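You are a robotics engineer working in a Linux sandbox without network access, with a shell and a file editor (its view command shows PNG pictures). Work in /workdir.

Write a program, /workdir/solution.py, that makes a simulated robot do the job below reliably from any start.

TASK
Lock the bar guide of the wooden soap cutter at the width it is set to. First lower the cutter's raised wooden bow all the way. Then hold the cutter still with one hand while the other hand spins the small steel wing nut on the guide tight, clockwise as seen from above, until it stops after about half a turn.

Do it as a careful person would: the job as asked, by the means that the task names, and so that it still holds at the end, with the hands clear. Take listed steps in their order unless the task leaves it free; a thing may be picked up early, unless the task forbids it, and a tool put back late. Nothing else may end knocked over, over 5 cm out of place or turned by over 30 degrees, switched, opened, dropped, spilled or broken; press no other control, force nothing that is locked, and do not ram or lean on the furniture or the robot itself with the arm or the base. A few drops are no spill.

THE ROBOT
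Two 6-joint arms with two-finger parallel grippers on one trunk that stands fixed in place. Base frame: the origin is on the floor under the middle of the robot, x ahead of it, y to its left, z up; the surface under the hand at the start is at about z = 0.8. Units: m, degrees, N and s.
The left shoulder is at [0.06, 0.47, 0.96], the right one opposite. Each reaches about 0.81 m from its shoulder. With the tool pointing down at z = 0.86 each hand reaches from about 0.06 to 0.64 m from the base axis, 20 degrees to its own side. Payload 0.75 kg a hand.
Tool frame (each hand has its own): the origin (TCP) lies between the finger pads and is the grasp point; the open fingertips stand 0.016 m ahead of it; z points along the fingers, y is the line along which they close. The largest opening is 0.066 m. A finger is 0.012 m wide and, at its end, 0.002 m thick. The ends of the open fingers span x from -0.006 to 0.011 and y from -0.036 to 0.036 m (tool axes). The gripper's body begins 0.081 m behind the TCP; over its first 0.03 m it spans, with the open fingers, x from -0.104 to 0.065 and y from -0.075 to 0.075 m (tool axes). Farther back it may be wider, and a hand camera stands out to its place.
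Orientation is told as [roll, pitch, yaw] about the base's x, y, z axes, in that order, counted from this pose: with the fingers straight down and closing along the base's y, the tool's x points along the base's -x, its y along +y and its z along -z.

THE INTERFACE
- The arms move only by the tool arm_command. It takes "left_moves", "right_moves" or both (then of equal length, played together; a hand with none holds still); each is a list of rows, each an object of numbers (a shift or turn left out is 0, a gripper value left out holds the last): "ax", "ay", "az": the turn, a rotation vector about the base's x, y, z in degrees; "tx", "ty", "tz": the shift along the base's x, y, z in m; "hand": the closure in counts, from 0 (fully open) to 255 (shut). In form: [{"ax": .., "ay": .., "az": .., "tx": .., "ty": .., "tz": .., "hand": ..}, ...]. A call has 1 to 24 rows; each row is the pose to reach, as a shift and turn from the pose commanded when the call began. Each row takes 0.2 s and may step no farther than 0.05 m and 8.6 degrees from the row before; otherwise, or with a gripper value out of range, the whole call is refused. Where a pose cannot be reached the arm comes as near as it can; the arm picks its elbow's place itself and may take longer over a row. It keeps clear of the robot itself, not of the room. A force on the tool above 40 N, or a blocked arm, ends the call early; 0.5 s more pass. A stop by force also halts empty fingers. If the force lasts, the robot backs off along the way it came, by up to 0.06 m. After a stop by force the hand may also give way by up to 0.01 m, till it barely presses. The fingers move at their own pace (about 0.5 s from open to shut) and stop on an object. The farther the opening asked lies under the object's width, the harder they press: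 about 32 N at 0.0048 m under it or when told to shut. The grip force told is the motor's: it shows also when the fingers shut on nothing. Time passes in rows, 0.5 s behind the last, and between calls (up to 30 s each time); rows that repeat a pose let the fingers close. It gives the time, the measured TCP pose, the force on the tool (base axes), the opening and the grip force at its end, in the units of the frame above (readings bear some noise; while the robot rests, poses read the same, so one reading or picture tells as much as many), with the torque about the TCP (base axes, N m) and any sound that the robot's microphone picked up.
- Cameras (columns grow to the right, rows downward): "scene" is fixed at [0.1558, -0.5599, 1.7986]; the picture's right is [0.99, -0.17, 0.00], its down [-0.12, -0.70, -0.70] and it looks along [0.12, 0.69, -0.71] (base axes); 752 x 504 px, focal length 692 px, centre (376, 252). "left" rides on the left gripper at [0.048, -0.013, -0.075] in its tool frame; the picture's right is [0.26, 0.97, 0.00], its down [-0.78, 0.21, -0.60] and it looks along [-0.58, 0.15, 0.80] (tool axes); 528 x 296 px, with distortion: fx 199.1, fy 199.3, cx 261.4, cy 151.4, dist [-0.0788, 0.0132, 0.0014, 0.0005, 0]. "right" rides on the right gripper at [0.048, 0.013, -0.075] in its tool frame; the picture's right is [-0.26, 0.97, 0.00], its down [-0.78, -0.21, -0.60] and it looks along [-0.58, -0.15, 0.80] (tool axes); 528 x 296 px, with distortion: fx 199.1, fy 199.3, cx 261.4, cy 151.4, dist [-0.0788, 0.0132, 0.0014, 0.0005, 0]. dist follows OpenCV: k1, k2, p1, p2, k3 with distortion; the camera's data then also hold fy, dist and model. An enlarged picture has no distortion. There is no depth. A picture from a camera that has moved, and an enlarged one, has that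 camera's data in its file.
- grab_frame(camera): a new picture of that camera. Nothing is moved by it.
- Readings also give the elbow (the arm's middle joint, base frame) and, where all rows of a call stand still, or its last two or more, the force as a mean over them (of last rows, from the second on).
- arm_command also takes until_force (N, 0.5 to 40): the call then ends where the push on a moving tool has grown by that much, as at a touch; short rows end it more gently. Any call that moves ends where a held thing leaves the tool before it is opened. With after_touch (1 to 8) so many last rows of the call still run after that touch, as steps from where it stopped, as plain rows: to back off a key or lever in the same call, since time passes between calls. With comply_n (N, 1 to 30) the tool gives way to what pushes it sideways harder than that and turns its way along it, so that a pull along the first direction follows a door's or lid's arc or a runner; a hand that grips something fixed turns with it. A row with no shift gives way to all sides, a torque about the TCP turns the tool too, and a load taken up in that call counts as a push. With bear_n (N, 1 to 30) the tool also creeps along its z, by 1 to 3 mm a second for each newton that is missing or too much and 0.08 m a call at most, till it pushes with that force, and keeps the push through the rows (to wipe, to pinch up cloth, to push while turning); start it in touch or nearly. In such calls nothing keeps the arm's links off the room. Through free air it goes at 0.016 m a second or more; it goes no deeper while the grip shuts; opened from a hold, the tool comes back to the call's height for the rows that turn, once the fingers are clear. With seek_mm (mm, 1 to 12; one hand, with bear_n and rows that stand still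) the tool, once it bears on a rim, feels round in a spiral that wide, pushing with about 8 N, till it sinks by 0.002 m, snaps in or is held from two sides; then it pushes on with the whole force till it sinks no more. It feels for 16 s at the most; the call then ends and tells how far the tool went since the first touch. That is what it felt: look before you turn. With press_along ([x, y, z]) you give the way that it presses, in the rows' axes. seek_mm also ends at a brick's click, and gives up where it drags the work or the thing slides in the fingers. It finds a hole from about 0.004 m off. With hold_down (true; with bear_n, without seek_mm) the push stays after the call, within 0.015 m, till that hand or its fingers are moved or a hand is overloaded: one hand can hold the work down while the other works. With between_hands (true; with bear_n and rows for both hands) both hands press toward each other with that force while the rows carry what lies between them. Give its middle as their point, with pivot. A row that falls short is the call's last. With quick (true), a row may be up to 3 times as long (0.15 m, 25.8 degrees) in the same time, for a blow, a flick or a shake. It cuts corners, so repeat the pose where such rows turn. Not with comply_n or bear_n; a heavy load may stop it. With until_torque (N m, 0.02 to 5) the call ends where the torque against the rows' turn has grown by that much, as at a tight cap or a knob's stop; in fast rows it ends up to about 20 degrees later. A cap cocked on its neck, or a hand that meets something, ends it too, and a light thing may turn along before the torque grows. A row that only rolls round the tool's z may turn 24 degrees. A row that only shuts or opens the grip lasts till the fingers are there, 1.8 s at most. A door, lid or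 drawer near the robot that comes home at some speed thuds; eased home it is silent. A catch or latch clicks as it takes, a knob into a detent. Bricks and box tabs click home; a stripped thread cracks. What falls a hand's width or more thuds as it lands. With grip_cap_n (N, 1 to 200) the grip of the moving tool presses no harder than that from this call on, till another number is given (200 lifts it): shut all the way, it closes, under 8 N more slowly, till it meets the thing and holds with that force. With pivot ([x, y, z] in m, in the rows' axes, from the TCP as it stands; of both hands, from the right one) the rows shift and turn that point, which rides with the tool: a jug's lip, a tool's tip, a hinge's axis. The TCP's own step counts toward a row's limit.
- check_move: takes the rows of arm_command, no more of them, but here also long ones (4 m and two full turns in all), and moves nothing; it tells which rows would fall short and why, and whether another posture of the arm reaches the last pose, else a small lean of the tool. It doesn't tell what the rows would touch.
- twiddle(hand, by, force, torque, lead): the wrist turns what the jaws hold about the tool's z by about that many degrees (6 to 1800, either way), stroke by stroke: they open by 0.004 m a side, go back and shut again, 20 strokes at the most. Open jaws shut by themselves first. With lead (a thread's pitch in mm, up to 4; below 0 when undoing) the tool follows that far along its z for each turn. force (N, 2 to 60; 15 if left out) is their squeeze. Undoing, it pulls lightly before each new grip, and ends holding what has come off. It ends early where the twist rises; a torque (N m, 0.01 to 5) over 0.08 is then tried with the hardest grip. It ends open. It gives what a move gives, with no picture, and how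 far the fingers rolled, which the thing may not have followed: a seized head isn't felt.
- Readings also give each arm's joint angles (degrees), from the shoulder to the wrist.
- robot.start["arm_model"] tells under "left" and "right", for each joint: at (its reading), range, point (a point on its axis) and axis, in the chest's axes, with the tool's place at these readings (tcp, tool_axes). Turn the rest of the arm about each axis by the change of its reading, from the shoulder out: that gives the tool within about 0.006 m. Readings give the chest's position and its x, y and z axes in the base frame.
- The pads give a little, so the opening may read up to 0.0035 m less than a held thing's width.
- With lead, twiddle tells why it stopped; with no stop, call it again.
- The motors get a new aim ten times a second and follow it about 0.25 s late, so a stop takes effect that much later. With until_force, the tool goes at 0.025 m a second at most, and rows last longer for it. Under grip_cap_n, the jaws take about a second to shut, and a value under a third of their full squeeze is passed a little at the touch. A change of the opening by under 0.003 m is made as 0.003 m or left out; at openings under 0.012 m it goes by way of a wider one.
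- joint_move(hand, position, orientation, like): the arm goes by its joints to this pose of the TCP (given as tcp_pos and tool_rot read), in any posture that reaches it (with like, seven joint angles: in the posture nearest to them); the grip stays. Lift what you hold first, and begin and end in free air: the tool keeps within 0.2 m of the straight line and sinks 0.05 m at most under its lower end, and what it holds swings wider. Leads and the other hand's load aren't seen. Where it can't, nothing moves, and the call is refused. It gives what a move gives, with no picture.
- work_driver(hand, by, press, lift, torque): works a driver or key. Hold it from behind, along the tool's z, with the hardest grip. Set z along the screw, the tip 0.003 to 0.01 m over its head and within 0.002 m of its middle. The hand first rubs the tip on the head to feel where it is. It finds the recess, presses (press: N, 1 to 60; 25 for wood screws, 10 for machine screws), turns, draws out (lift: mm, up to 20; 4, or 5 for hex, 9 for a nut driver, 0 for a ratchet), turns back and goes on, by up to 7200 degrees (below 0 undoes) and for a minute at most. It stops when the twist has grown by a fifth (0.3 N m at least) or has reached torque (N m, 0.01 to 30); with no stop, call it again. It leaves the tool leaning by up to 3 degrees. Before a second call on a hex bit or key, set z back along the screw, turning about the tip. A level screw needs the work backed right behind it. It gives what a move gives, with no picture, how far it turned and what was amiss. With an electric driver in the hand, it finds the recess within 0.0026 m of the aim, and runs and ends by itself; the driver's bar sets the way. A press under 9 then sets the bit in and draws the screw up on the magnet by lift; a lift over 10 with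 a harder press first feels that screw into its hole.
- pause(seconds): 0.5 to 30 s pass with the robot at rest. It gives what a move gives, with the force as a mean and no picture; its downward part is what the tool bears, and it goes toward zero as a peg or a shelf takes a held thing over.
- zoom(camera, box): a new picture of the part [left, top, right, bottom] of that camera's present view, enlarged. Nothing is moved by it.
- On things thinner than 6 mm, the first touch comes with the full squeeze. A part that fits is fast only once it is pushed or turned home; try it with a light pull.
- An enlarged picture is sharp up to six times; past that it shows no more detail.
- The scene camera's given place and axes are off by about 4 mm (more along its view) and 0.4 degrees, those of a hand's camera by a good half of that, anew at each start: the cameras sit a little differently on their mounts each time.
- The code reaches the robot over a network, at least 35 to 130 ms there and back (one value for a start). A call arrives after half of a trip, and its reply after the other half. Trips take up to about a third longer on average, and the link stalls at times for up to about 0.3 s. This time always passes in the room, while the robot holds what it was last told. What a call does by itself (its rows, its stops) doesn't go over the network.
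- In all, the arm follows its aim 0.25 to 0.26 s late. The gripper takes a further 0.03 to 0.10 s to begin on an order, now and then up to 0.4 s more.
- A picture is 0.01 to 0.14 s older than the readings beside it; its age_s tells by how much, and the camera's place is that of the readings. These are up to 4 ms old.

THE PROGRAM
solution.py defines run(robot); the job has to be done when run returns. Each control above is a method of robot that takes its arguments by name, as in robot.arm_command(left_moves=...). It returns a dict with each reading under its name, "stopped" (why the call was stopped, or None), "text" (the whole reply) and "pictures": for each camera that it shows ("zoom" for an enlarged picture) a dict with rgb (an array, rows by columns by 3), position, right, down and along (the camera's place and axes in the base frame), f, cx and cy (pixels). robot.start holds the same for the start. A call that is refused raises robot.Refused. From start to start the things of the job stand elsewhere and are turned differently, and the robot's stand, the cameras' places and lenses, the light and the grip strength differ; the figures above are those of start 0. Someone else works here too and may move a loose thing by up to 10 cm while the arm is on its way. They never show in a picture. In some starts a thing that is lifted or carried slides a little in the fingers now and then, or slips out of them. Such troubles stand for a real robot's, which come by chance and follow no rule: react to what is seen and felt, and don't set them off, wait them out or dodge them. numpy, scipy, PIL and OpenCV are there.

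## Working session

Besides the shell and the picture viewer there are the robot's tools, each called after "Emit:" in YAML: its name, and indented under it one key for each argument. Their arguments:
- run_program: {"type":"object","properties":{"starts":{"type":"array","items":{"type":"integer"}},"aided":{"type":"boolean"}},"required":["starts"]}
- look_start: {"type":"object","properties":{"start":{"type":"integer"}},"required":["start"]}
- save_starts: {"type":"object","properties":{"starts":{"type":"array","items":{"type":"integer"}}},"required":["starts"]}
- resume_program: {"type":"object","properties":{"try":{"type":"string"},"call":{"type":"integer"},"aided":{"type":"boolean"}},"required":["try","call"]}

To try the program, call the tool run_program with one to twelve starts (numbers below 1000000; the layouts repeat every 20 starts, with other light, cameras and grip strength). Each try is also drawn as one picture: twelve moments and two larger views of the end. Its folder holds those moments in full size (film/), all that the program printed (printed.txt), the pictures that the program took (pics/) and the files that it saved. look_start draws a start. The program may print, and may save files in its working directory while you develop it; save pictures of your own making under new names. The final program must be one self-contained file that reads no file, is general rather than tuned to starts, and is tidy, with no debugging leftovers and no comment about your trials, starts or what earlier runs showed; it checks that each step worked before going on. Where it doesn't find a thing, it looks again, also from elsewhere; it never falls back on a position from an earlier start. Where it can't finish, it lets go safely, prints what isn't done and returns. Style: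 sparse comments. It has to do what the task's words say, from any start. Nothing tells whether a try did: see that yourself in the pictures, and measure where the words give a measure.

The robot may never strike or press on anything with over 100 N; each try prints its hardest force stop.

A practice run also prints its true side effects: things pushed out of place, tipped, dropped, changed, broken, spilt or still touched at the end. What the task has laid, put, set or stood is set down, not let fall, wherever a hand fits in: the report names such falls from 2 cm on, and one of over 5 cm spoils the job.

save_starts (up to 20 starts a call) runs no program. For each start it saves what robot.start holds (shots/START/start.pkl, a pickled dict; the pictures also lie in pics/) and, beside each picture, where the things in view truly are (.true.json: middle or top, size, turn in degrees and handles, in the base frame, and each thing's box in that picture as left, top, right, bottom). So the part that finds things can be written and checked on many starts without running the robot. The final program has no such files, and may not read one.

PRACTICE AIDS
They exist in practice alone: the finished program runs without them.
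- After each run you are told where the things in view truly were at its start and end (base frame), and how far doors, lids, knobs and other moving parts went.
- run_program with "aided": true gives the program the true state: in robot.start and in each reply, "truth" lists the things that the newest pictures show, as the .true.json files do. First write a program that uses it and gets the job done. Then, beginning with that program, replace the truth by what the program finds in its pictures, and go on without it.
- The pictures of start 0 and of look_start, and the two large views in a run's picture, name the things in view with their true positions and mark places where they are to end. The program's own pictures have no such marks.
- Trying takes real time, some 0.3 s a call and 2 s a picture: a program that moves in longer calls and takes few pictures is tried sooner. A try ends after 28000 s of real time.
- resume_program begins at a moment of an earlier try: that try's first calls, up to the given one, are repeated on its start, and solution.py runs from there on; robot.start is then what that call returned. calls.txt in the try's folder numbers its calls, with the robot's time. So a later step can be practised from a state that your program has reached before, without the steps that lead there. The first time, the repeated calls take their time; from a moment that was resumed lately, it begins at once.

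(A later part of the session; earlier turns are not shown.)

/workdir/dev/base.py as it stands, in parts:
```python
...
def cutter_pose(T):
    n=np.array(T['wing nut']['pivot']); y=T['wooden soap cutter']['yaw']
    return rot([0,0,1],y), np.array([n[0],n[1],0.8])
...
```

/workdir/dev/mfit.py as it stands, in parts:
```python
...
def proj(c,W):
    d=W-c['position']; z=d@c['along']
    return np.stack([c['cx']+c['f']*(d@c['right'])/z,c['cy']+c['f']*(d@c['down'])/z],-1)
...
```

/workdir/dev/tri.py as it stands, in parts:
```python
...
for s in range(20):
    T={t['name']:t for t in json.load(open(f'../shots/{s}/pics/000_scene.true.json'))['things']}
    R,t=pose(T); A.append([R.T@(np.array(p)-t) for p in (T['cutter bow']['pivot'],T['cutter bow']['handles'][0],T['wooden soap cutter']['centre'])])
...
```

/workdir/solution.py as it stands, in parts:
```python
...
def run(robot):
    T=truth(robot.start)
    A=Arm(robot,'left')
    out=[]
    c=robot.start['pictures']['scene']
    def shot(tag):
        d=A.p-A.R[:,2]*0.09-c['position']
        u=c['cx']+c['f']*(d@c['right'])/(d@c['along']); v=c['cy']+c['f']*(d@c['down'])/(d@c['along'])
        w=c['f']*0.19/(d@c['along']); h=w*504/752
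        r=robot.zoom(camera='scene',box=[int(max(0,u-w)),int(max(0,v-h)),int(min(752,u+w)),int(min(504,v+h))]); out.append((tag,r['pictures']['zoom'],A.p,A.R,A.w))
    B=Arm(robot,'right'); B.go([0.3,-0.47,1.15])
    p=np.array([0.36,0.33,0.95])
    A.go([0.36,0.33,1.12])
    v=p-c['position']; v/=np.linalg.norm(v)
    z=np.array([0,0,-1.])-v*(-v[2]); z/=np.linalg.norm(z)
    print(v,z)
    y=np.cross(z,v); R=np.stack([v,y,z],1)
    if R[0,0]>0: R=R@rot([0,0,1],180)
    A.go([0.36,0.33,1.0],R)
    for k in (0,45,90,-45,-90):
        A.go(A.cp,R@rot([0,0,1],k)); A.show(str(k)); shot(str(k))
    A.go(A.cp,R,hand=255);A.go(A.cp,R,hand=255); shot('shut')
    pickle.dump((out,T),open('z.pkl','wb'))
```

View /workdir/pics/w.png

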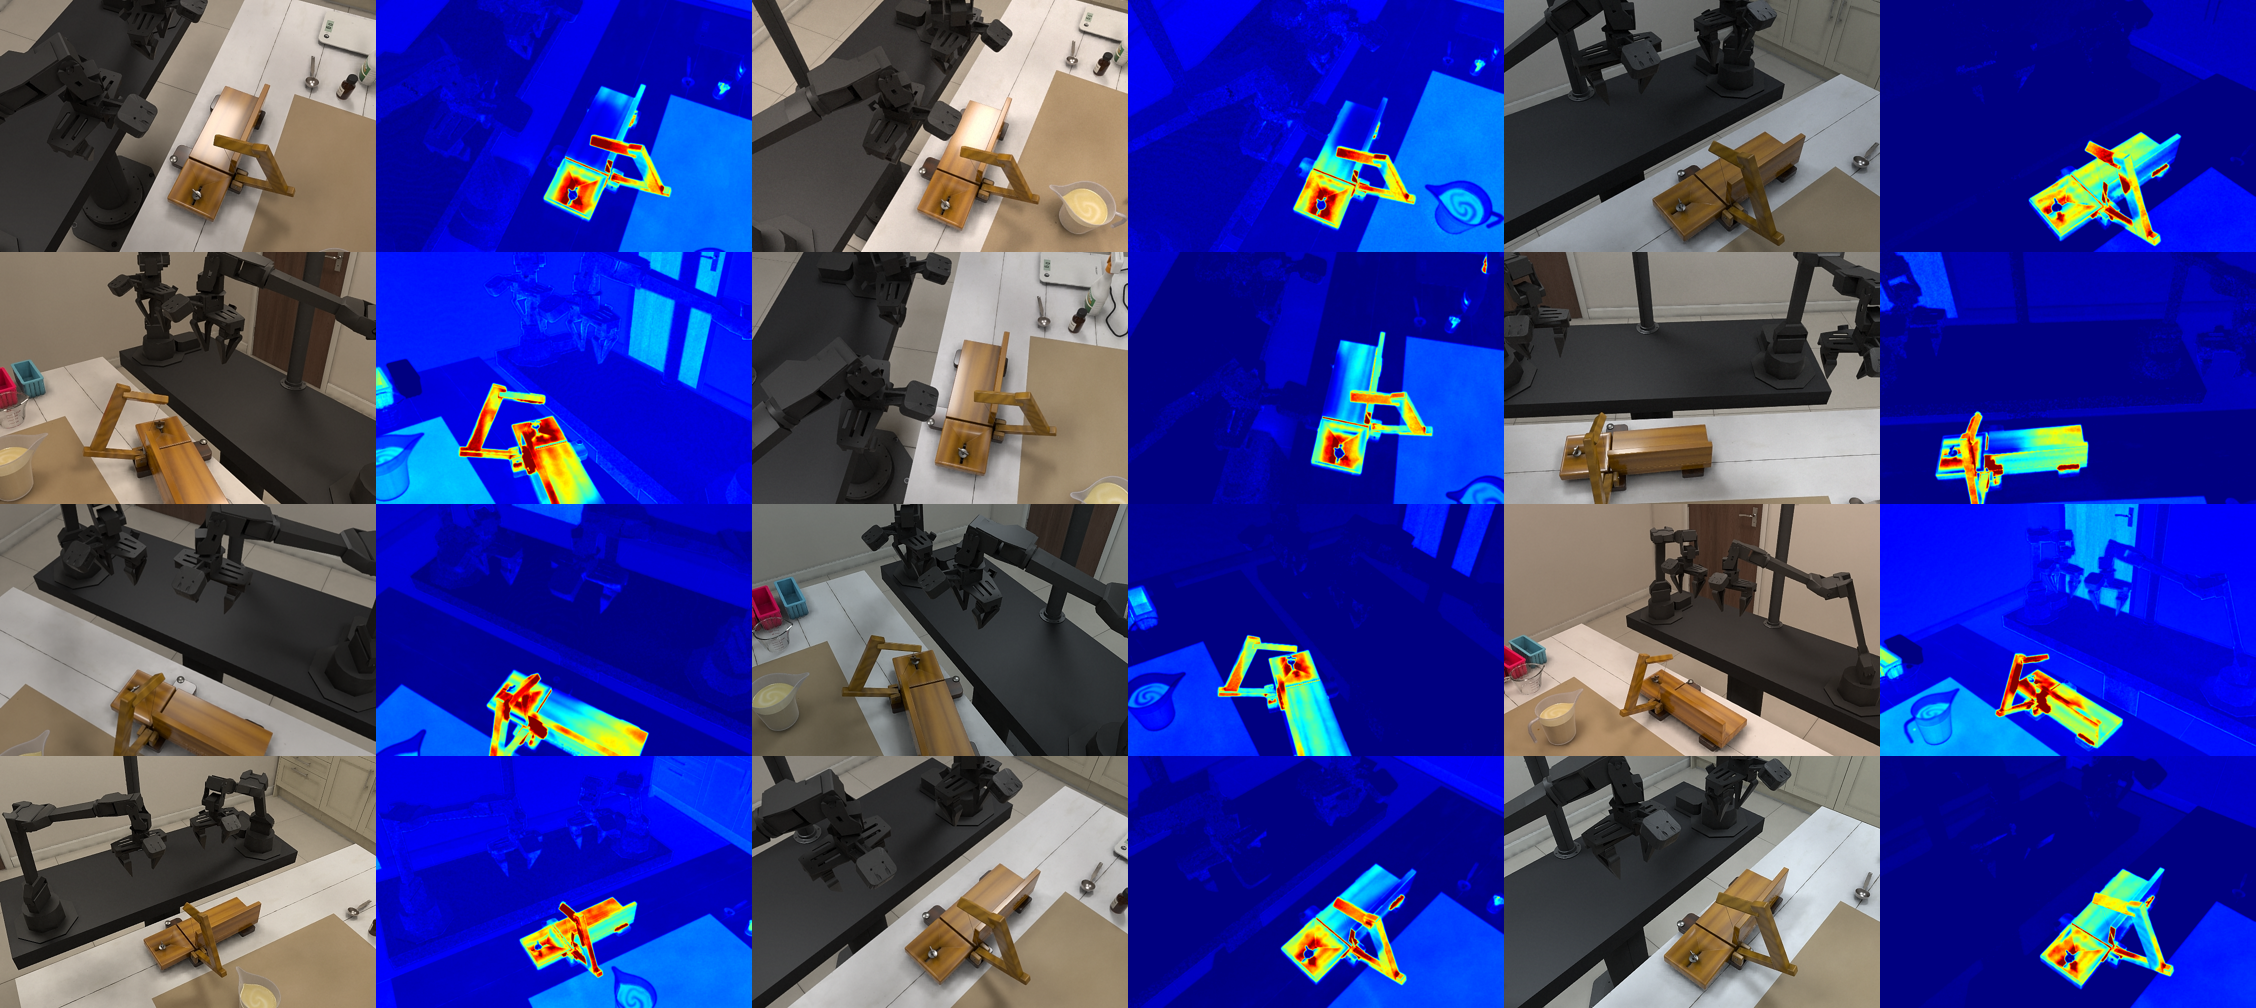

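```bash
cd /workdir/dev; cat > p1_vision.py <<'EOF'
"""Lower the soap cutter's bow, hold the cutter by its fence and spin the wing nut tight."""
from collections import namedtuple
from dataclasses import dataclass, replace
from itertools import product

import cv2
import numpy as np
from scipy.ndimage import gaussian_filter1d, map_coordinates
from scipy.spatial.transform import Rotation

MM = 0.001
X, Y, Z = np.eye(3)
DOWN = np.diag([-1.0, 1.0, -1.0])
TABLE = 0.8


def turn(vector):
    """Rotation matrix of a rotation vector in degrees."""
    return Rotation.from_rotvec(vector, degrees=True).as_matrix()


def turn_vector(matrix):
    return Rotation.from_matrix(matrix).as_rotvec(degrees=True)


def norm(v):
    return np.linalg.norm(v, axis=-1)


def unit(v):
    return v / norm(v)[..., None]


# ---------------------------------------------------------------- the cutter's shape
# Its frame: origin on the table under the nut, x along the bed to the guide's end, y to the hinge.

HINGE = np.array([-89, 81, 40]) * MM
BOW_RAISED = 68.0
ROUNDING = 2 * MM
Part = namedtuple("Part", "centre size lean kind")
PARTS = [
    Part((-221.7, -1.0, 32.2), (263, 126, 27.6), (0, 0, 0), "board"),
    Part((-224.1, 54.5, 78.0), (258, 15.4, 76), (0, 0, 0), "board"),
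    Part((-24.6, -1.0, 32.2), (122.7, 125.6, 27.6), (0, 0, 0), "board"),
    Part((-96.2, -8.5, 10.2), (62, 203, 20.4), (0, 0, 0), "foot"),
    Part((-304.0, 0.0, 10.2), (58, 164, 20.4), (0, 0, 0), "foot"),
    Part((-105.5, 81.0, 35.0), (11.5, 27, 30), (0, 0, 0), "board"),
    Part((-72.2, 81.0, 35.0), (11.5, 27, 30), (0, 0, 0), "board"),
    Part((-88.6, 80.6, 105.3), (19, 17, 151), (0, 0, 0), "bow"),
    Part((-83.5, -8.1, 142.7), (17.7, 188.7, 32), (5.1, 0.3, 1.8), "bow"),
    Part((-85.3, -84.4, 78.5), (24, 12, 112), (-2.8, 3.6, 0), "bow"),
]
CENTRES = np.array([p.centre for p in PARTS]) * MM
HALVES = np.array([p.size for p in PARTS]) * MM / 2
LEANS = turn([p.lean for p in PARTS])
IN_BOW = np.array([p.kind == "bow" for p in PARTS])
IS_FOOT = np.array([p.kind == "foot" for p in PARTS])
CORNERS = np.array(list(product((-1, 1), repeat=3)))


def edge_samples():
    """Points along all edges, in their part's axes: part, point and the two face normals."""
    rows = []
    for part, axis, a, b in product(range(len(PARTS)), range(3), (-1, 1), (-1, 1)):
        span = HALVES[part, axis] - (16 * MM if IS_FOOT[part] else 4 * MM)
        along, first, second = np.roll(np.eye(3), -axis, axis=0) * [[1], [a], [b]]
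        for t in np.linspace(-span, span, max(0, int(span / (2.5 * MM)) + 1)):
            rows.append((part, t * along + (first + second) * (HALVES[part] - ROUNDING), first, second))
    return [np.array(column) for column in zip(*rows)]


EDGE_PART, *EDGE_VECTORS = edge_samples()


@dataclass(frozen=True)
class Cutter:
    axes: np.ndarray
    origin: np.ndarray
    bow: float
    support: float = 0.0
    edges: int = 0

    def point(self, local):
        return self.origin + local @ self.axes.T

    def boxes(self):
        swing = turn(-self.bow * X)
        centres = np.where(IN_BOW[:, None], (CENTRES - HINGE) @ swing.T + HINGE, CENTRES)
        return self.point(centres), self.axes @ np.where(IN_BOW[:, None, None], swing @ LEANS, LEANS)

    def corners(self):
        centres, axes = self.boxes()
        return centres[:, None] + np.einsum("bij,bkj->bki", axes, CORNERS * HALVES[:, None])

    def in_boxes(self, points):
        centres, axes = self.boxes()
        return np.einsum("...bi,bij->...bj", points[..., None, :] - centres, axes)

    def distance(self, points):
        """Distance from each point to each part."""
        return norm(np.maximum(np.abs(self.in_boxes(points)) - HALVES, 0))

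    def outline(self, eye):
        """Outline points in sight of the eye: place, outward direction and part."""
        centres, axes = self.boxes()
        points, first, second = (np.einsum("nij,nj->ni", axes[EDGE_PART], v) for v in EDGE_VECTORS)
        points = points + centres[EDGE_PART]
        a, b = ((eye - points) * first).sum(1), ((eye - points) * second).sum(1)
        rim = a * b < 0
        outward = unit(first * np.abs(b)[:, None] + second * np.abs(a)[:, None])[rim]
        points = points[rim] + ROUNDING * outward
        start = self.in_boxes(points + 1.5 * MM * outward)
        ray = self.in_boxes(eye) - start + 1e-12
        near, far = (-HALVES - start) / ray, (HALVES - start) / ray
        enter, leave = np.minimum(near, far).max(2), np.maximum(near, far).min(2)
        free = ~(leave > np.maximum(enter, 0)).any(1)
        return points[free], outward[free], EDGE_PART[rim][free]

    def moved(self, vector=np.zeros(3), shift=np.zeros(3), about=None):
        about = self.origin if about is None else about
        spin = turn(vector)
        return replace(self, axes=spin @ self.axes, origin=about + spin @ (self.origin - about) + shift)


# ---------------------------------------------------------------- seeing

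class View:
    def __init__(self, picture):
        self.eye = np.array(picture["position"], float)
        self.axes = np.array([picture[k] for k in ("right", "down", "along")], float)
        self.focal = np.array([picture["f"], picture.get("fy", picture["f"])])
        self.centre = np.array([picture["cx"], picture["cy"]]) - 0.5
        self.lens = picture.get("dist", np.zeros(5))
        rgb = cv2.GaussianBlur(picture["rgb"].astype(np.float32), (0, 0), 0.7) + 8
        self.size = np.array(rgb.shape[1::-1])
        red, green, blue = np.moveaxis(rgb, 2, 0)
        self.light = np.log(rgb.mean(2))
        self.warmth = np.log(np.minimum((red + green) / 2, 1.6 * green) / blue)
        self.warmth -= np.clip(np.percentile(self.warmth, 20), -0.1, 0.2)
        self.wood = np.clip((self.warmth - 0.35) / 0.4, 0, 1)
        self.black = ((rgb.max(2) < 0.42 * np.percentile(rgb, 95)) & (self.warmth < 0.3)).astype(np.float32)

    def project(self, points):
        local = (points - self.eye) @ self.axes.T
        flat = local[..., :2] / np.maximum(local[..., 2:], 5 * MM)
        r2 = np.minimum((flat ** 2).sum(-1, keepdims=True), 4)
        return self.centre + self.focal * flat * (1 + self.lens[0] * r2 + self.lens[1] * r2 ** 2)

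    def ray(self, pixel):
        flat = bent = (pixel - self.centre) / self.focal
        for _ in range(6):
            r2 = min(flat @ flat, 4)
            flat = bent / (1 + self.lens[0] * r2 + self.lens[1] * r2 ** 2)
        return unit(np.append(flat, 1) @ self.axes)

    def on_level(self, pixel, height):
        ray = self.ray(pixel)
        return self.eye + ray * (height - self.eye[2]) / min(ray[2], -0.05)

    def holds(self, pixels):
        return ((pixels > 1) & (pixels < self.size - 2)).all(-1)

    def sample(self, image, pixels):
        return map_coordinates(image, [pixels[..., 1], pixels[..., 0]], order=1, mode="nearest")


def best_shift(view, cutter, reach, shrink=3):
    """Score and picture shift, of up to reach pixels, that lay the cutter's shape best on the wood."""
    wood = cv2.resize(view.wood - 0.25 * (1 - view.black), None, fx=1 / shrink, fy=1 / shrink,
                      interpolation=cv2.INTER_AREA)
    pad = reach // shrink
    shape = np.zeros(np.array(wood.shape) + 2 * pad, np.uint8)
    for corners in cutter.corners()[~IS_FOOT]:
        dense = (corners[:, None, None] + np.linspace(0, 1, 9)[:, None]
                 * (corners[None, :, None] - corners[:, None, None])).reshape(-1, 3)
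        dense = dense[unit(dense - view.eye) @ view.axes[2] > 0.35]
        if len(dense):
            pixels = np.round((view.project(dense) + 0.5) / shrink - 0.5 + pad).astype(np.int32)
            cv2.fillConvexPoly(shape, cv2.convexHull(pixels), 1)
    scores = cv2.matchTemplate(shape.astype(np.float32), wood, cv2.TM_CCORR)
    _, score, _, where = cv2.minMaxLoc(scores)
    return score, (pad - np.array(where)) * shrink


def find_edges(view, cutter, reach):
    """For each outline point in the picture: how far outward, in pixels, the strongest edge lies."""
    points, outward, parts = cutter.outline(view.eye)
    pixels = view.project(points)
    slopes = np.stack([view.project(points + 0.1 * MM * e) - pixels for e in (X, Y, Z)], 1) / (0.1 * MM)
    along = np.einsum("ni,nij->nj", np.cross(outward, points - view.eye), slopes)
    normal = unit(along[:, ::-1] * [1, -1] + 1e-12)
    normal *= np.sign(np.einsum("ni,nij,nj->n", outward, slopes, normal))[:, None]
    steps = np.arange(-reach - 1, reach + 1.01, 0.5)
    line = pixels[:, None] + steps[:, None] * normal[:, None]
    shown = (view.holds(pixels) & ((points - view.eye) @ view.axes[2] > 0.03)
             & (IS_FOOT[parts] | (view.sample(view.black, pixels - (reach + 1) * normal) < 0.5)))
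    warmth, light = (gaussian_filter1d(view.sample(image, line), 1.2, order=1, mode="nearest") * 2
                     for image in (view.warmth, view.light))
    strength = np.maximum(-warmth, 0) + 0.4 * np.abs(light)
    peak = np.argmax((strength * (1 - 0.4 * (steps / steps[-1]) ** 2))[:, 1:-1], 1) + 1
    before, top, after = (strength[np.arange(len(peak)), peak + k] for k in (-1, 0, 1))
    offset = steps[peak] + 0.25 * (before - after) / np.minimum(before + after - 2 * top, -1e-6)
    weight = np.clip((top - 0.02) / 0.08, 0, 1) * (top >= before) * (top >= after)
    gradient = np.einsum("nij,nj->ni", slopes, normal)
    return [v[shown] for v in (points, gradient, np.clip(offset, -reach, reach), weight, parts)]


def fit(view, cutter, about, spread, reaches=(12, 8, 6, 4, 3, 2, 2)):
    """Fit the outline to the edges; spread limits the turn (degrees), the shift and the bow's angle."""
    total, stiffness = np.zeros(7), np.diag(1 / np.square(spread))
    for reach in reaches:
        points, gradient, offset, weight, parts = find_edges(view, cutter, reach)
        swing = np.cross(points - cutter.point(HINGE), cutter.axes[:, 0]) * IN_BOW[parts, None]
        slope = np.column_stack([np.radians(np.cross(points - about, gradient)), gradient,
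                                 np.radians((swing * gradient).sum(1))])
        step = np.zeros(7)
        for width in np.geomspace(reach, max(0.6, reach / 5), 5):
            trust = 0.3 * weight / (1 + ((offset - slope @ step) / width) ** 2) ** 2 / max(1, reach / 4) ** 2
            step = np.linalg.solve(slope.T @ (trust[:, None] * slope) + stiffness,
                                   slope.T @ (trust * offset) - stiffness @ total)
        total += step
        cutter = replace(cutter.moved(step[:3], step[3:6], about), bow=cutter.bow + step[6])
    _, _, offset, weight, parts = find_edges(view, cutter, 4)
    hits = ((np.abs(offset) < 1.3) & (weight > 0.3))[~IS_FOOT[parts]]
    return replace(cutter, support=hits.sum() / max(len(hits), 1), edges=int(hits.sum()))


def fit_on_table(view, cutter):
    return fit(view, cutter, cutter.origin, [0.5, 0.5, 10, 0.05, 0.05, 0.005, 10])


def search(view, bows):
    """Best fit of the cutter anywhere on the table, or None."""
    blobs = cv2.morphologyEx((view.wood > 0.7).astype(np.uint8), cv2.MORPH_CLOSE, np.ones((7, 7), np.uint8))
    _, _, stats, middles = cv2.connectedComponentsWithStats(blobs)
    seeds = [view.on_level(middles[i], TABLE + 0.05) for i in np.argsort(-stats[1:, 4]) + 1 if stats[i, 4] > 150]
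    seeds = [s for s in seeds if 0.05 < s[0] < 0.9 and abs(s[1]) < 0.7][:2]
    middle = np.array([-0.13, 0, 0.05])

    def slide(cutter, reach):
        score, shift = best_shift(view, cutter, reach)
        old = cutter.point(middle)
        return score, cutter.moved(shift=view.on_level(view.project(old) + shift, old[2]) - old)

    guesses = []
    for seed, yaw, bow in product(seeds, range(0, 360, 8), bows):
        axes = turn(yaw * Z)
        guesses.append(slide(slide(Cutter(axes, seed - axes @ middle, bow), 150)[1], 30))
    guesses.sort(key=lambda g: -g[0])
    fits = [fit_on_table(view, fit_on_table(view, guess)) for _, guess in guesses[:8]]
    return max(fits, key=lambda c: c.edges * c.support, default=None)


def fit_from_hand(view, cutter, tcp, reach=45):
    """The cutter's pose as a hand's camera sees it, which takes in that arm's hidden errors."""
    spread = [4, 4, 4, 0.012, 0.012, 0.012, 3]
    guesses = [cutter]
    if reach:
        _, shift = best_shift(view, cutter, reach)
        old, new = view.ray(view.project(tcp)), view.ray(view.project(tcp) + shift)
        guesses.append(cutter.moved(np.degrees(np.cross(old, new)), about=view.eye))
    fits = [fit(view, fit(view, guess, tcp, spread), tcp, spread, (4, 3, 2, 2)) for guess in guesses]
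    return max(fits, key=lambda c: c.edges * c.support)
EOF
cat > dbg.py <<'EOF'
import numpy as np, cv2, pickle, json
from PIL import Image
def draw(M,pic,c,scale=1,text=''):
    v=M.View(pic); g=cv2.resize(pic['rgb'],None,fx=scale,fy=scale,interpolation=cv2.INTER_CUBIC)
    if c is not None:
        P,_,off,w,parts=M.find_edges(v,c,4)
        for u,o,ww in zip((v.project(P)+0.5)*scale,off,w):
            cv2.circle(g,(int(u[0]),int(u[1])),1,(0,255,255) if abs(o)<1.3 and ww>0.3 else (255,0,255),-1)
        u=(v.project(c.point(np.array([0,0,0.0685])))+0.5)*scale; cv2.drawMarker(g,(int(u[0]),int(u[1])),(0,255,0),0,8)
        text+=f' s{c.support:.2f} n{c.edges} b{c.bow:.1f}'
    cv2.putText(g,text,(4,16),0,0.55,(0,0,0),3); cv2.putText(g,text,(4,16),0,0.55,(255,255,0),1)
    return g
def sheet(ims,n,path,size=None):
    w,h=size or ims[0].shape[1::-1]
    im=Image.new('RGB',(w*n,h*((len(ims)+n-1)//n)))
    for i,g in enumerate(ims): im.paste(Image.fromarray(g).resize((w,h)),(w*(i%n),h*(i//n)))
    im.save(path)
EOF
cat > t_scene.py <<'EOF'
import p1_vision as M, time, sys
from dbg import *
from base import cutter_pose
ims=[]
for s in range(int(sys.argv[1]),int(sys.argv[2])):
    d=pickle.load(open(f'../shots/{s}/start.pkl','rb')); T={t['name']:t for t in json.load(open(f'../shots/{s}/pics/000_scene.true.json'))['things']}
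    R,t=cutter_pose(T); t0=time.time()
    c=M.search(M.View(d['pictures']['scene']),[68.])
    print(s,np.round((c.origin-t)*1000,1),np.round(M.turn_vector(c.axes@R.T),1),round(c.bow,1),round(c.support,2),c.edges,round(time.time()-t0,1))
    ims.append((c.support,draw(M,d['pictures']['scene'],c,text=str(s))))
ims.sort(key=lambda x:x[0]); sheet([i[1] for i in ims[:4]],2,'../pics/t.png')
EOF
python3 t_scene.py 0 60
```

```text
0 [ 4.5  6.4 -3.2] [ 0.1 -0.4  0.1] 68.5 0.82 354 1.5
1 [-0.1 -3.9  1.1] [-0.2 -0.1 -0.7] 68.6 0.75 301 1.4
2 [ 3.9 -5.2 -5.1] [-0.6 -0.1  0.5] 69.1 0.61 243 0.9
3 [ 0.9 17.8  2. ] [ 0.5 -0.4  0.7] 68.3 0.7 296 1.0
4 [-1.8 -0.9 -6.2] [-0.4  0.   0.4] 68.3 0.69 360 1.5
5 [14.5 -1.5 -4.9] [ 0.1 -0.1 -0.4] 67.8 0.75 216 1.3
6 [ 4.3  8.2 -5.2] [-0.1 -0.2  0.1] 68.4 0.69 293 1.0
7 [ 0.3 -1.1 -7.4] [-0.1 -0.1 -0.1] 68.2 0.6 306 1.5
8 [-5.1 -1.2 -5.5] [-0.5 -0.6 -0.3] 67.2 0.69 270 1.4
9 [ 7.8 -7.5  1.9] [-0.  -0.1  0.2] 68.1 0.67 284 1.4
10 [-3.3  8.8  4.7] [ 0.2  0.2 -0.8] 67.7 0.67 297 1.5
11 [ 14.7 -10.1  -5.2] [-0.3 -0.5 -0.1] 68.5 0.63 300 1.4
12 [ 9.6  5.3 -2.9] [ 0.3 -0.1 -0.2] 67.8 0.79 382 2.1
13 [  7.2 -10.1  -0.4] [-1.1  0.2 -0.1] 69.4 0.75 294 1.4
14 [-0.7  5.1 -0.4] [0.  0.1 0. ] 68.1 0.84 330 1.4
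15 [ 3.8  7.1 -2.9] [-0.1  0.  -0.5] 68.4 0.71 282 1.4
16 [ 6.1 -3.7  2.6] [ 0.3  0.1 -0.5] 68.2 0.68 357 1.5
17 [ -7.8   0.1 -11.5] [0.1 0.4 0.1] 68.3 0.72 287 1.4
18 [ 3.4  3.6 -6.3] [-0.4  0.2 -0.3] 67.9 0.66 345 1.4
19 [-3.4  0.8 -6.8] [-0.2 -0.1 -0.1] 68.6 0.72 285 1.0
20 [ 5.1 -5.4  2.2] [0.1 0.2 0.3] 67.6 0.69 295 1.0
21 [ 4.4 -4.3 -5.8] [-0.2  0.  -0.2] 69.0 0.78 307 0.9
22 [ 0.3  1.4 -3.4] [0.1 0.  0.6] 68.4 0.83 350 0.9
23 [ 2.4  1.7 -8.1] [ 0.   0.1 -0.1] 67.8 0.74 358 1.4
24 [ 8.  -6.  -3.8] [-0.3  0.   0.8] 67.7 0.76 351 1.4
25 [10.  -1.2 -2.8] [0.1 0.1 0. ] 68.3 0.75 279 1.5
26 [-0.3 -0.5 -4.9] [-0.3 -0.1  0.6] 67.7 0.7 339 1.5
27 [ 9.6 -1.4  7.1] [-0.2 -0.1  0.2] 67.9 0.75 366 1.5
28 [-10.3   5.5   3. ] [ 0.3  0.2 -0.3] 67.6 0.74 307 0.9
29 [ 6.6  2.9 -1.8] [ 0.1  0.2 -0.2] 69.2 0.74 296 1.0
30 [-0.5  7.2 -3.5] [ 0.7  0.3 -0.9] 66.9 0.71 329 1.0
31 [ 1.8 -5.9  5.8] [-0.6  0.2  0.4] 68.5 0.78 305 1.0
32 [-5.1  5.8  0.5] [ 0.3  0.1 -0.7] 67.9 0.72 288 1.0
33 [-1.3  1.1  0.2] [-0.  -0.1 -0.2] 67.9 0.81 339 2.0
34 [ -5.4 -12.9   1.3] [-0.1  0.  -0.6] 67.3 0.75 292 1.1
35 [-2.4  2.7 -2.1] [0.2 0.2 0. ] 68.4 0.63 259 1.3
36 [6.2 3.1 5. ] [-0.3  0.  -0.6] 68.0 0.66 303 1.2
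37 [ 1.7 -6.4  4.1] [-0.2 -0.2 -0. ] 68.2 0.76 302 1.1
38 [ 3.4  4.8 -1.9] [-0.3 -0.  -0.7] 67.4 0.63 238 1.1
39 [14.8 -1.1  8.2] [ 0.1 -0.2  0. ] 68.3 0.69 267 1.0
40 [-5.6 -0.5 -0.4] [-0.1  0.6  0. ] 67.9 0.76 391 1.6
41 [ 9.2 -4.5 -5.2] [-0.2 -0.3 -0.3] 68.7 0.64 259 1.5
42 [ -3.7 -10.4  -1.4] [-0.3 -0.3  0.2] 68.1 0.78 360 1.0
43 [-0.2 -8.8 -3.7] [-0.5 -0.1 -0.3] 68.9 0.77 321 1.0
44 [14.9  9.4 -1.9] [ 0.7 -0.1  0.8] 67.7 0.73 363 1.6
45 [-2.1 -4.2  3.3] [0.1 0.3 0.6] 67.5 0.72 357 2.3
46 [ 1.8  3.7 -8. ] [0.4 0.1 0.1] 68.0 0.66 327 2.2
47 [ 4.7 -4.7  0.9] [-0.3 -0.2  0.2] 67.7 0.75 361 1.6
48 [ 2.2  7.2 -8.6] [-0.2  0.1  0.3] 69.5 0.63 248 1.1
49 [ 3.9 -1.6 -1.8] [ 0.1 -0.1 -0.2] 68.1 0.68 274 1.1
50 [-7.  -7.4 -1.7] [-0.1 -0.  -0.2] 68.3 0.77 296 1.0
51 [-5.6  9.5 -4.2] [-0.5 -0.   1.3] 67.6 0.62 247 1.0
52 [-0.4  1.2 -0.1] [ 0.1  0.4 -0.2] 68.0 0.68 344 1.5
53 [-3.1  9.7 -5.9] [-0.3  0.1  0.2] 68.6 0.67 269 1.4
54 [ 2.7  6.4 -3. ] [ 0.1 -0.  -0.8] 67.6 0.64 298 1.4
55 [-5.6  2.6  9.5] [-0.2  0.1  0.4] 69.4 0.72 281 1.4
56 [-0.8 -1.3 -6.6] [ 0.2  0.2 -1.2] 68.5 0.78 382 1.9
57 [-4.5  1.6 -0.7] [-0.2 -0.2  0.1] 68.4 0.84 329 1.3
58 [ 7.7 -0.4 -2.5] [-0.2  0.2 -1.2] 67.8 0.7 334 1.4
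59 [-8.9 -7.3  2.2] [-0.4 -0.2  0.3] 68.3 0.72 290 1.4
```

View /workdir/pics/t.png

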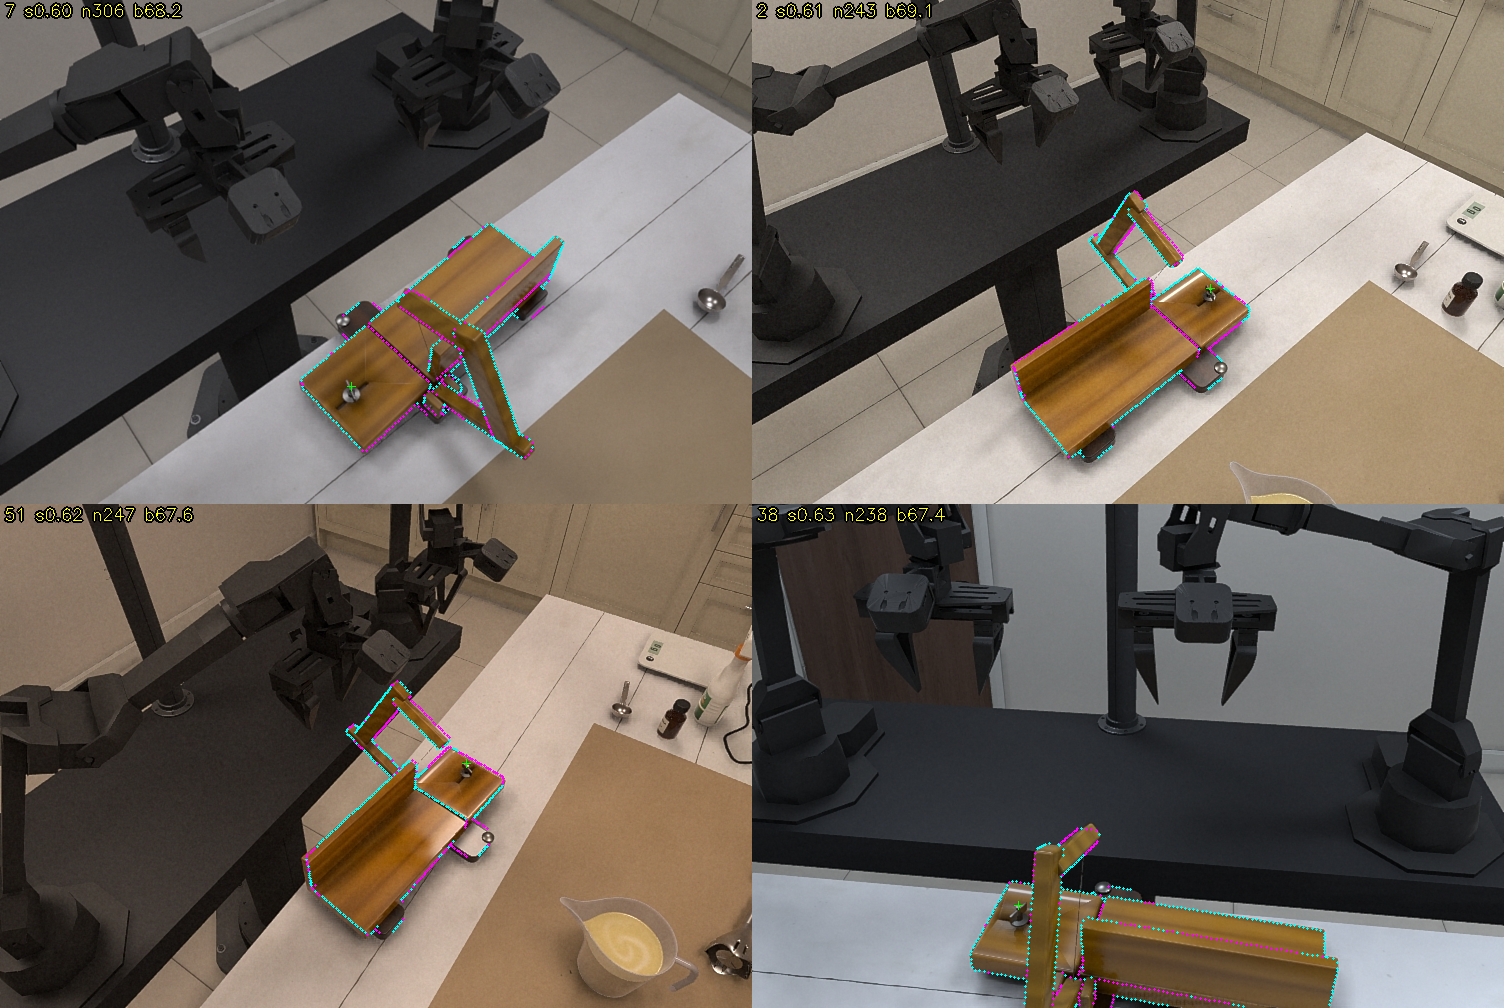

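```bash
cd /workdir/dev; python3 - <<'EOF'
s=open('p1_vision.py').read()
s=s.replace("""        self.light = np.log(rgb.mean(2))
        self.warmth = np.log(np.minimum((red + green) / 2, 1.6 * green) / blue)
        self.warmth -= np.clip(np.percentile(self.warmth, 20), -0.1, 0.2)
        self.wood = np.clip((self.warmth - 0.35) / 0.4, 0, 1)
        self.black = ((rgb.max(2) < 0.42 * np.percentile(rgb, 95)) & (self.warmth < 0.3)).astype(np.float32)
""","""        yellow = np.minimum((red + green) / 2, 1.6 * green)
        blue = blue * np.clip(np.percentile(yellow / blue, 20), 0.9, 1.2)
        warmth = np.log(yellow / blue)
        self.light, self.tint = rgb.mean(2), yellow - blue
        self.wood = np.clip((warmth - 0.35) / 0.4, 0, 1)
        self.black = ((rgb.max(2) < 0.42 * np.percentile(rgb, 95)) & (warmth < 0.3)).astype(np.float32)
""")
s=s.replace("""    warmth, light = (gaussian_filter1d(view.sample(image, line), 1.2, order=1, mode="nearest") * 2
                     for image in (view.warmth, view.light))
    strength = np.maximum(-warmth, 0) + 0.4 * np.abs(light)
""","""    tint, light = view.sample(view.tint, line), view.sample(view.light, line)
    tint_slope, light_slope = gaussian_filter1d([tint, light], 1.2, order=1, mode="nearest") * 2
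    strength = (1.5 * np.maximum(-tint_slope, 0) + 0.4 * np.abs(light_slope)) / (light.mean(1, keepdims=True) + 20)
""")
open('p1_vision.py','w').write(s)
EOF
python3 t_scene.py 0 60 > o.txt; python3 - <<'EOF'
import re,numpy as np
A=np.array([[float(x) for x in re.findall(r'-?\d+\.?\d*',l)] for l in open('/workdir/dev/o.txt')])
np.set_printoptions(precision=2,suppress=True,linewidth=150); print(A.mean(0));print(A.std(0));print(A.min(0));print(A.max(0))
EOF
cat > t_hand.py <<'EOF'
import p1_vision as M, time, sys
from dbg import *
from base import cutter_pose
ims=[]
for s in (7,9):
    o,T=pickle.load(open(f'../runs/003_start{s}/z.pkl','rb')); R,t=cutter_pose(T)
    for tag,pic,p,Rt,w in o:
        if tag[-1]=='z' or tag=='scene': continue
        t0=time.time(); c=M.fit_from_hand(M.View(pic),M.Cutter(R,t,68.),p)
        n=np.array([0,0,0.06])
        print(s,tag,np.round((c.point(n)-t-n)*1000,1),np.round(M.turn_vector(c.axes@R.T),1),round(c.bow,1),round(c.support,2),c.edges,round(time.time()-t0,1))
        if tag in('a','b','h170'): ims.append(draw(M,pic,c,1.4,tag))
sheet(ims,3,'../pics/t.png')
EOF
python3 t_hand.py
```

```text
[ 29.5    2.61  -0.71   1.52  -0.04  -0.01  -0.09  68.02   0.84 361.8    0.97]
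[17.32  5.89  5.91  4.19  0.27  0.24  0.41  0.35  0.08 37.11  0.19]
[  0.   -10.2  -12.4  -11.6   -0.6   -0.4   -1.2   67.1    0.68 230.     0.8 ]
[ 59.    16.6   12.9   13.5    0.8    0.6    0.7   69.3    0.97 454.     1.6 ]
7 a [-4.8 -3.3  0.6] [1.5 1.6 0.7] 68.2 0.84 136 0.1
7 b [-2.  -2.8 -0.4] [ 0.9  2.1 -0.4] 67.6 0.73 102 0.1
7 c [-0.8 -3.  -0.6] [ 1.3  2.1 -0.5] 67.5 0.74 84 0.1
7 d [ 1.6  0.2 -1.1] [ 1.8  2.1 -0.2] 67.5 0.74 74 0.1
7 h100 [ 1.   0.5 -0.6] [ 1.3  2.1 -0.2] 68.0 0.78 73 0.1
7 h170 [ 1.1  0.5 -0.6] [ 1.2  2.3 -0.2] 66.8 0.87 88 0.1
7 h220 [ 1.   0.5 -0.5] [ 1.3  2.3 -0.2] 66.8 0.72 126 0.1
7 h255 [ 1.1  0.7 -0.5] [ 1.2  2.3 -0.1] 66.9 0.88 146 0.1
9 a [-1.1 -2.1 -0.7] [-0.9 -0.   0.7] 72.3 0.86 182 0.1
9 b [-2.3 -2.3 -1.4] [-0.7  0.4  0.9] 68.0 0.94 91 0.1
9 c [-1.9 -1.9 -2.4] [-1.3  0.5  0.8] 68.0 0.88 98 0.1
9 d [-2.  -1.5 -2.5] [-1.2  0.4  0.8] 67.6 0.79 99 0.1
9 h100 [-2.6 -1.9 -1.8] [-0.7  0.3  1. ] 67.8 0.77 92 0.1
9 h170 [-2.5 -1.8 -1.9] [-1.   0.3  1. ] 67.8 0.81 101 0.1
9 h220 [-2.4 -1.7 -2. ] [-1.   0.4  0.9] 67.9 0.85 112 0.1
9 h255 [-2.5 -1.7 -1.8] [-0.7  0.   1.1] 67.7 0.83 114 0.1
```

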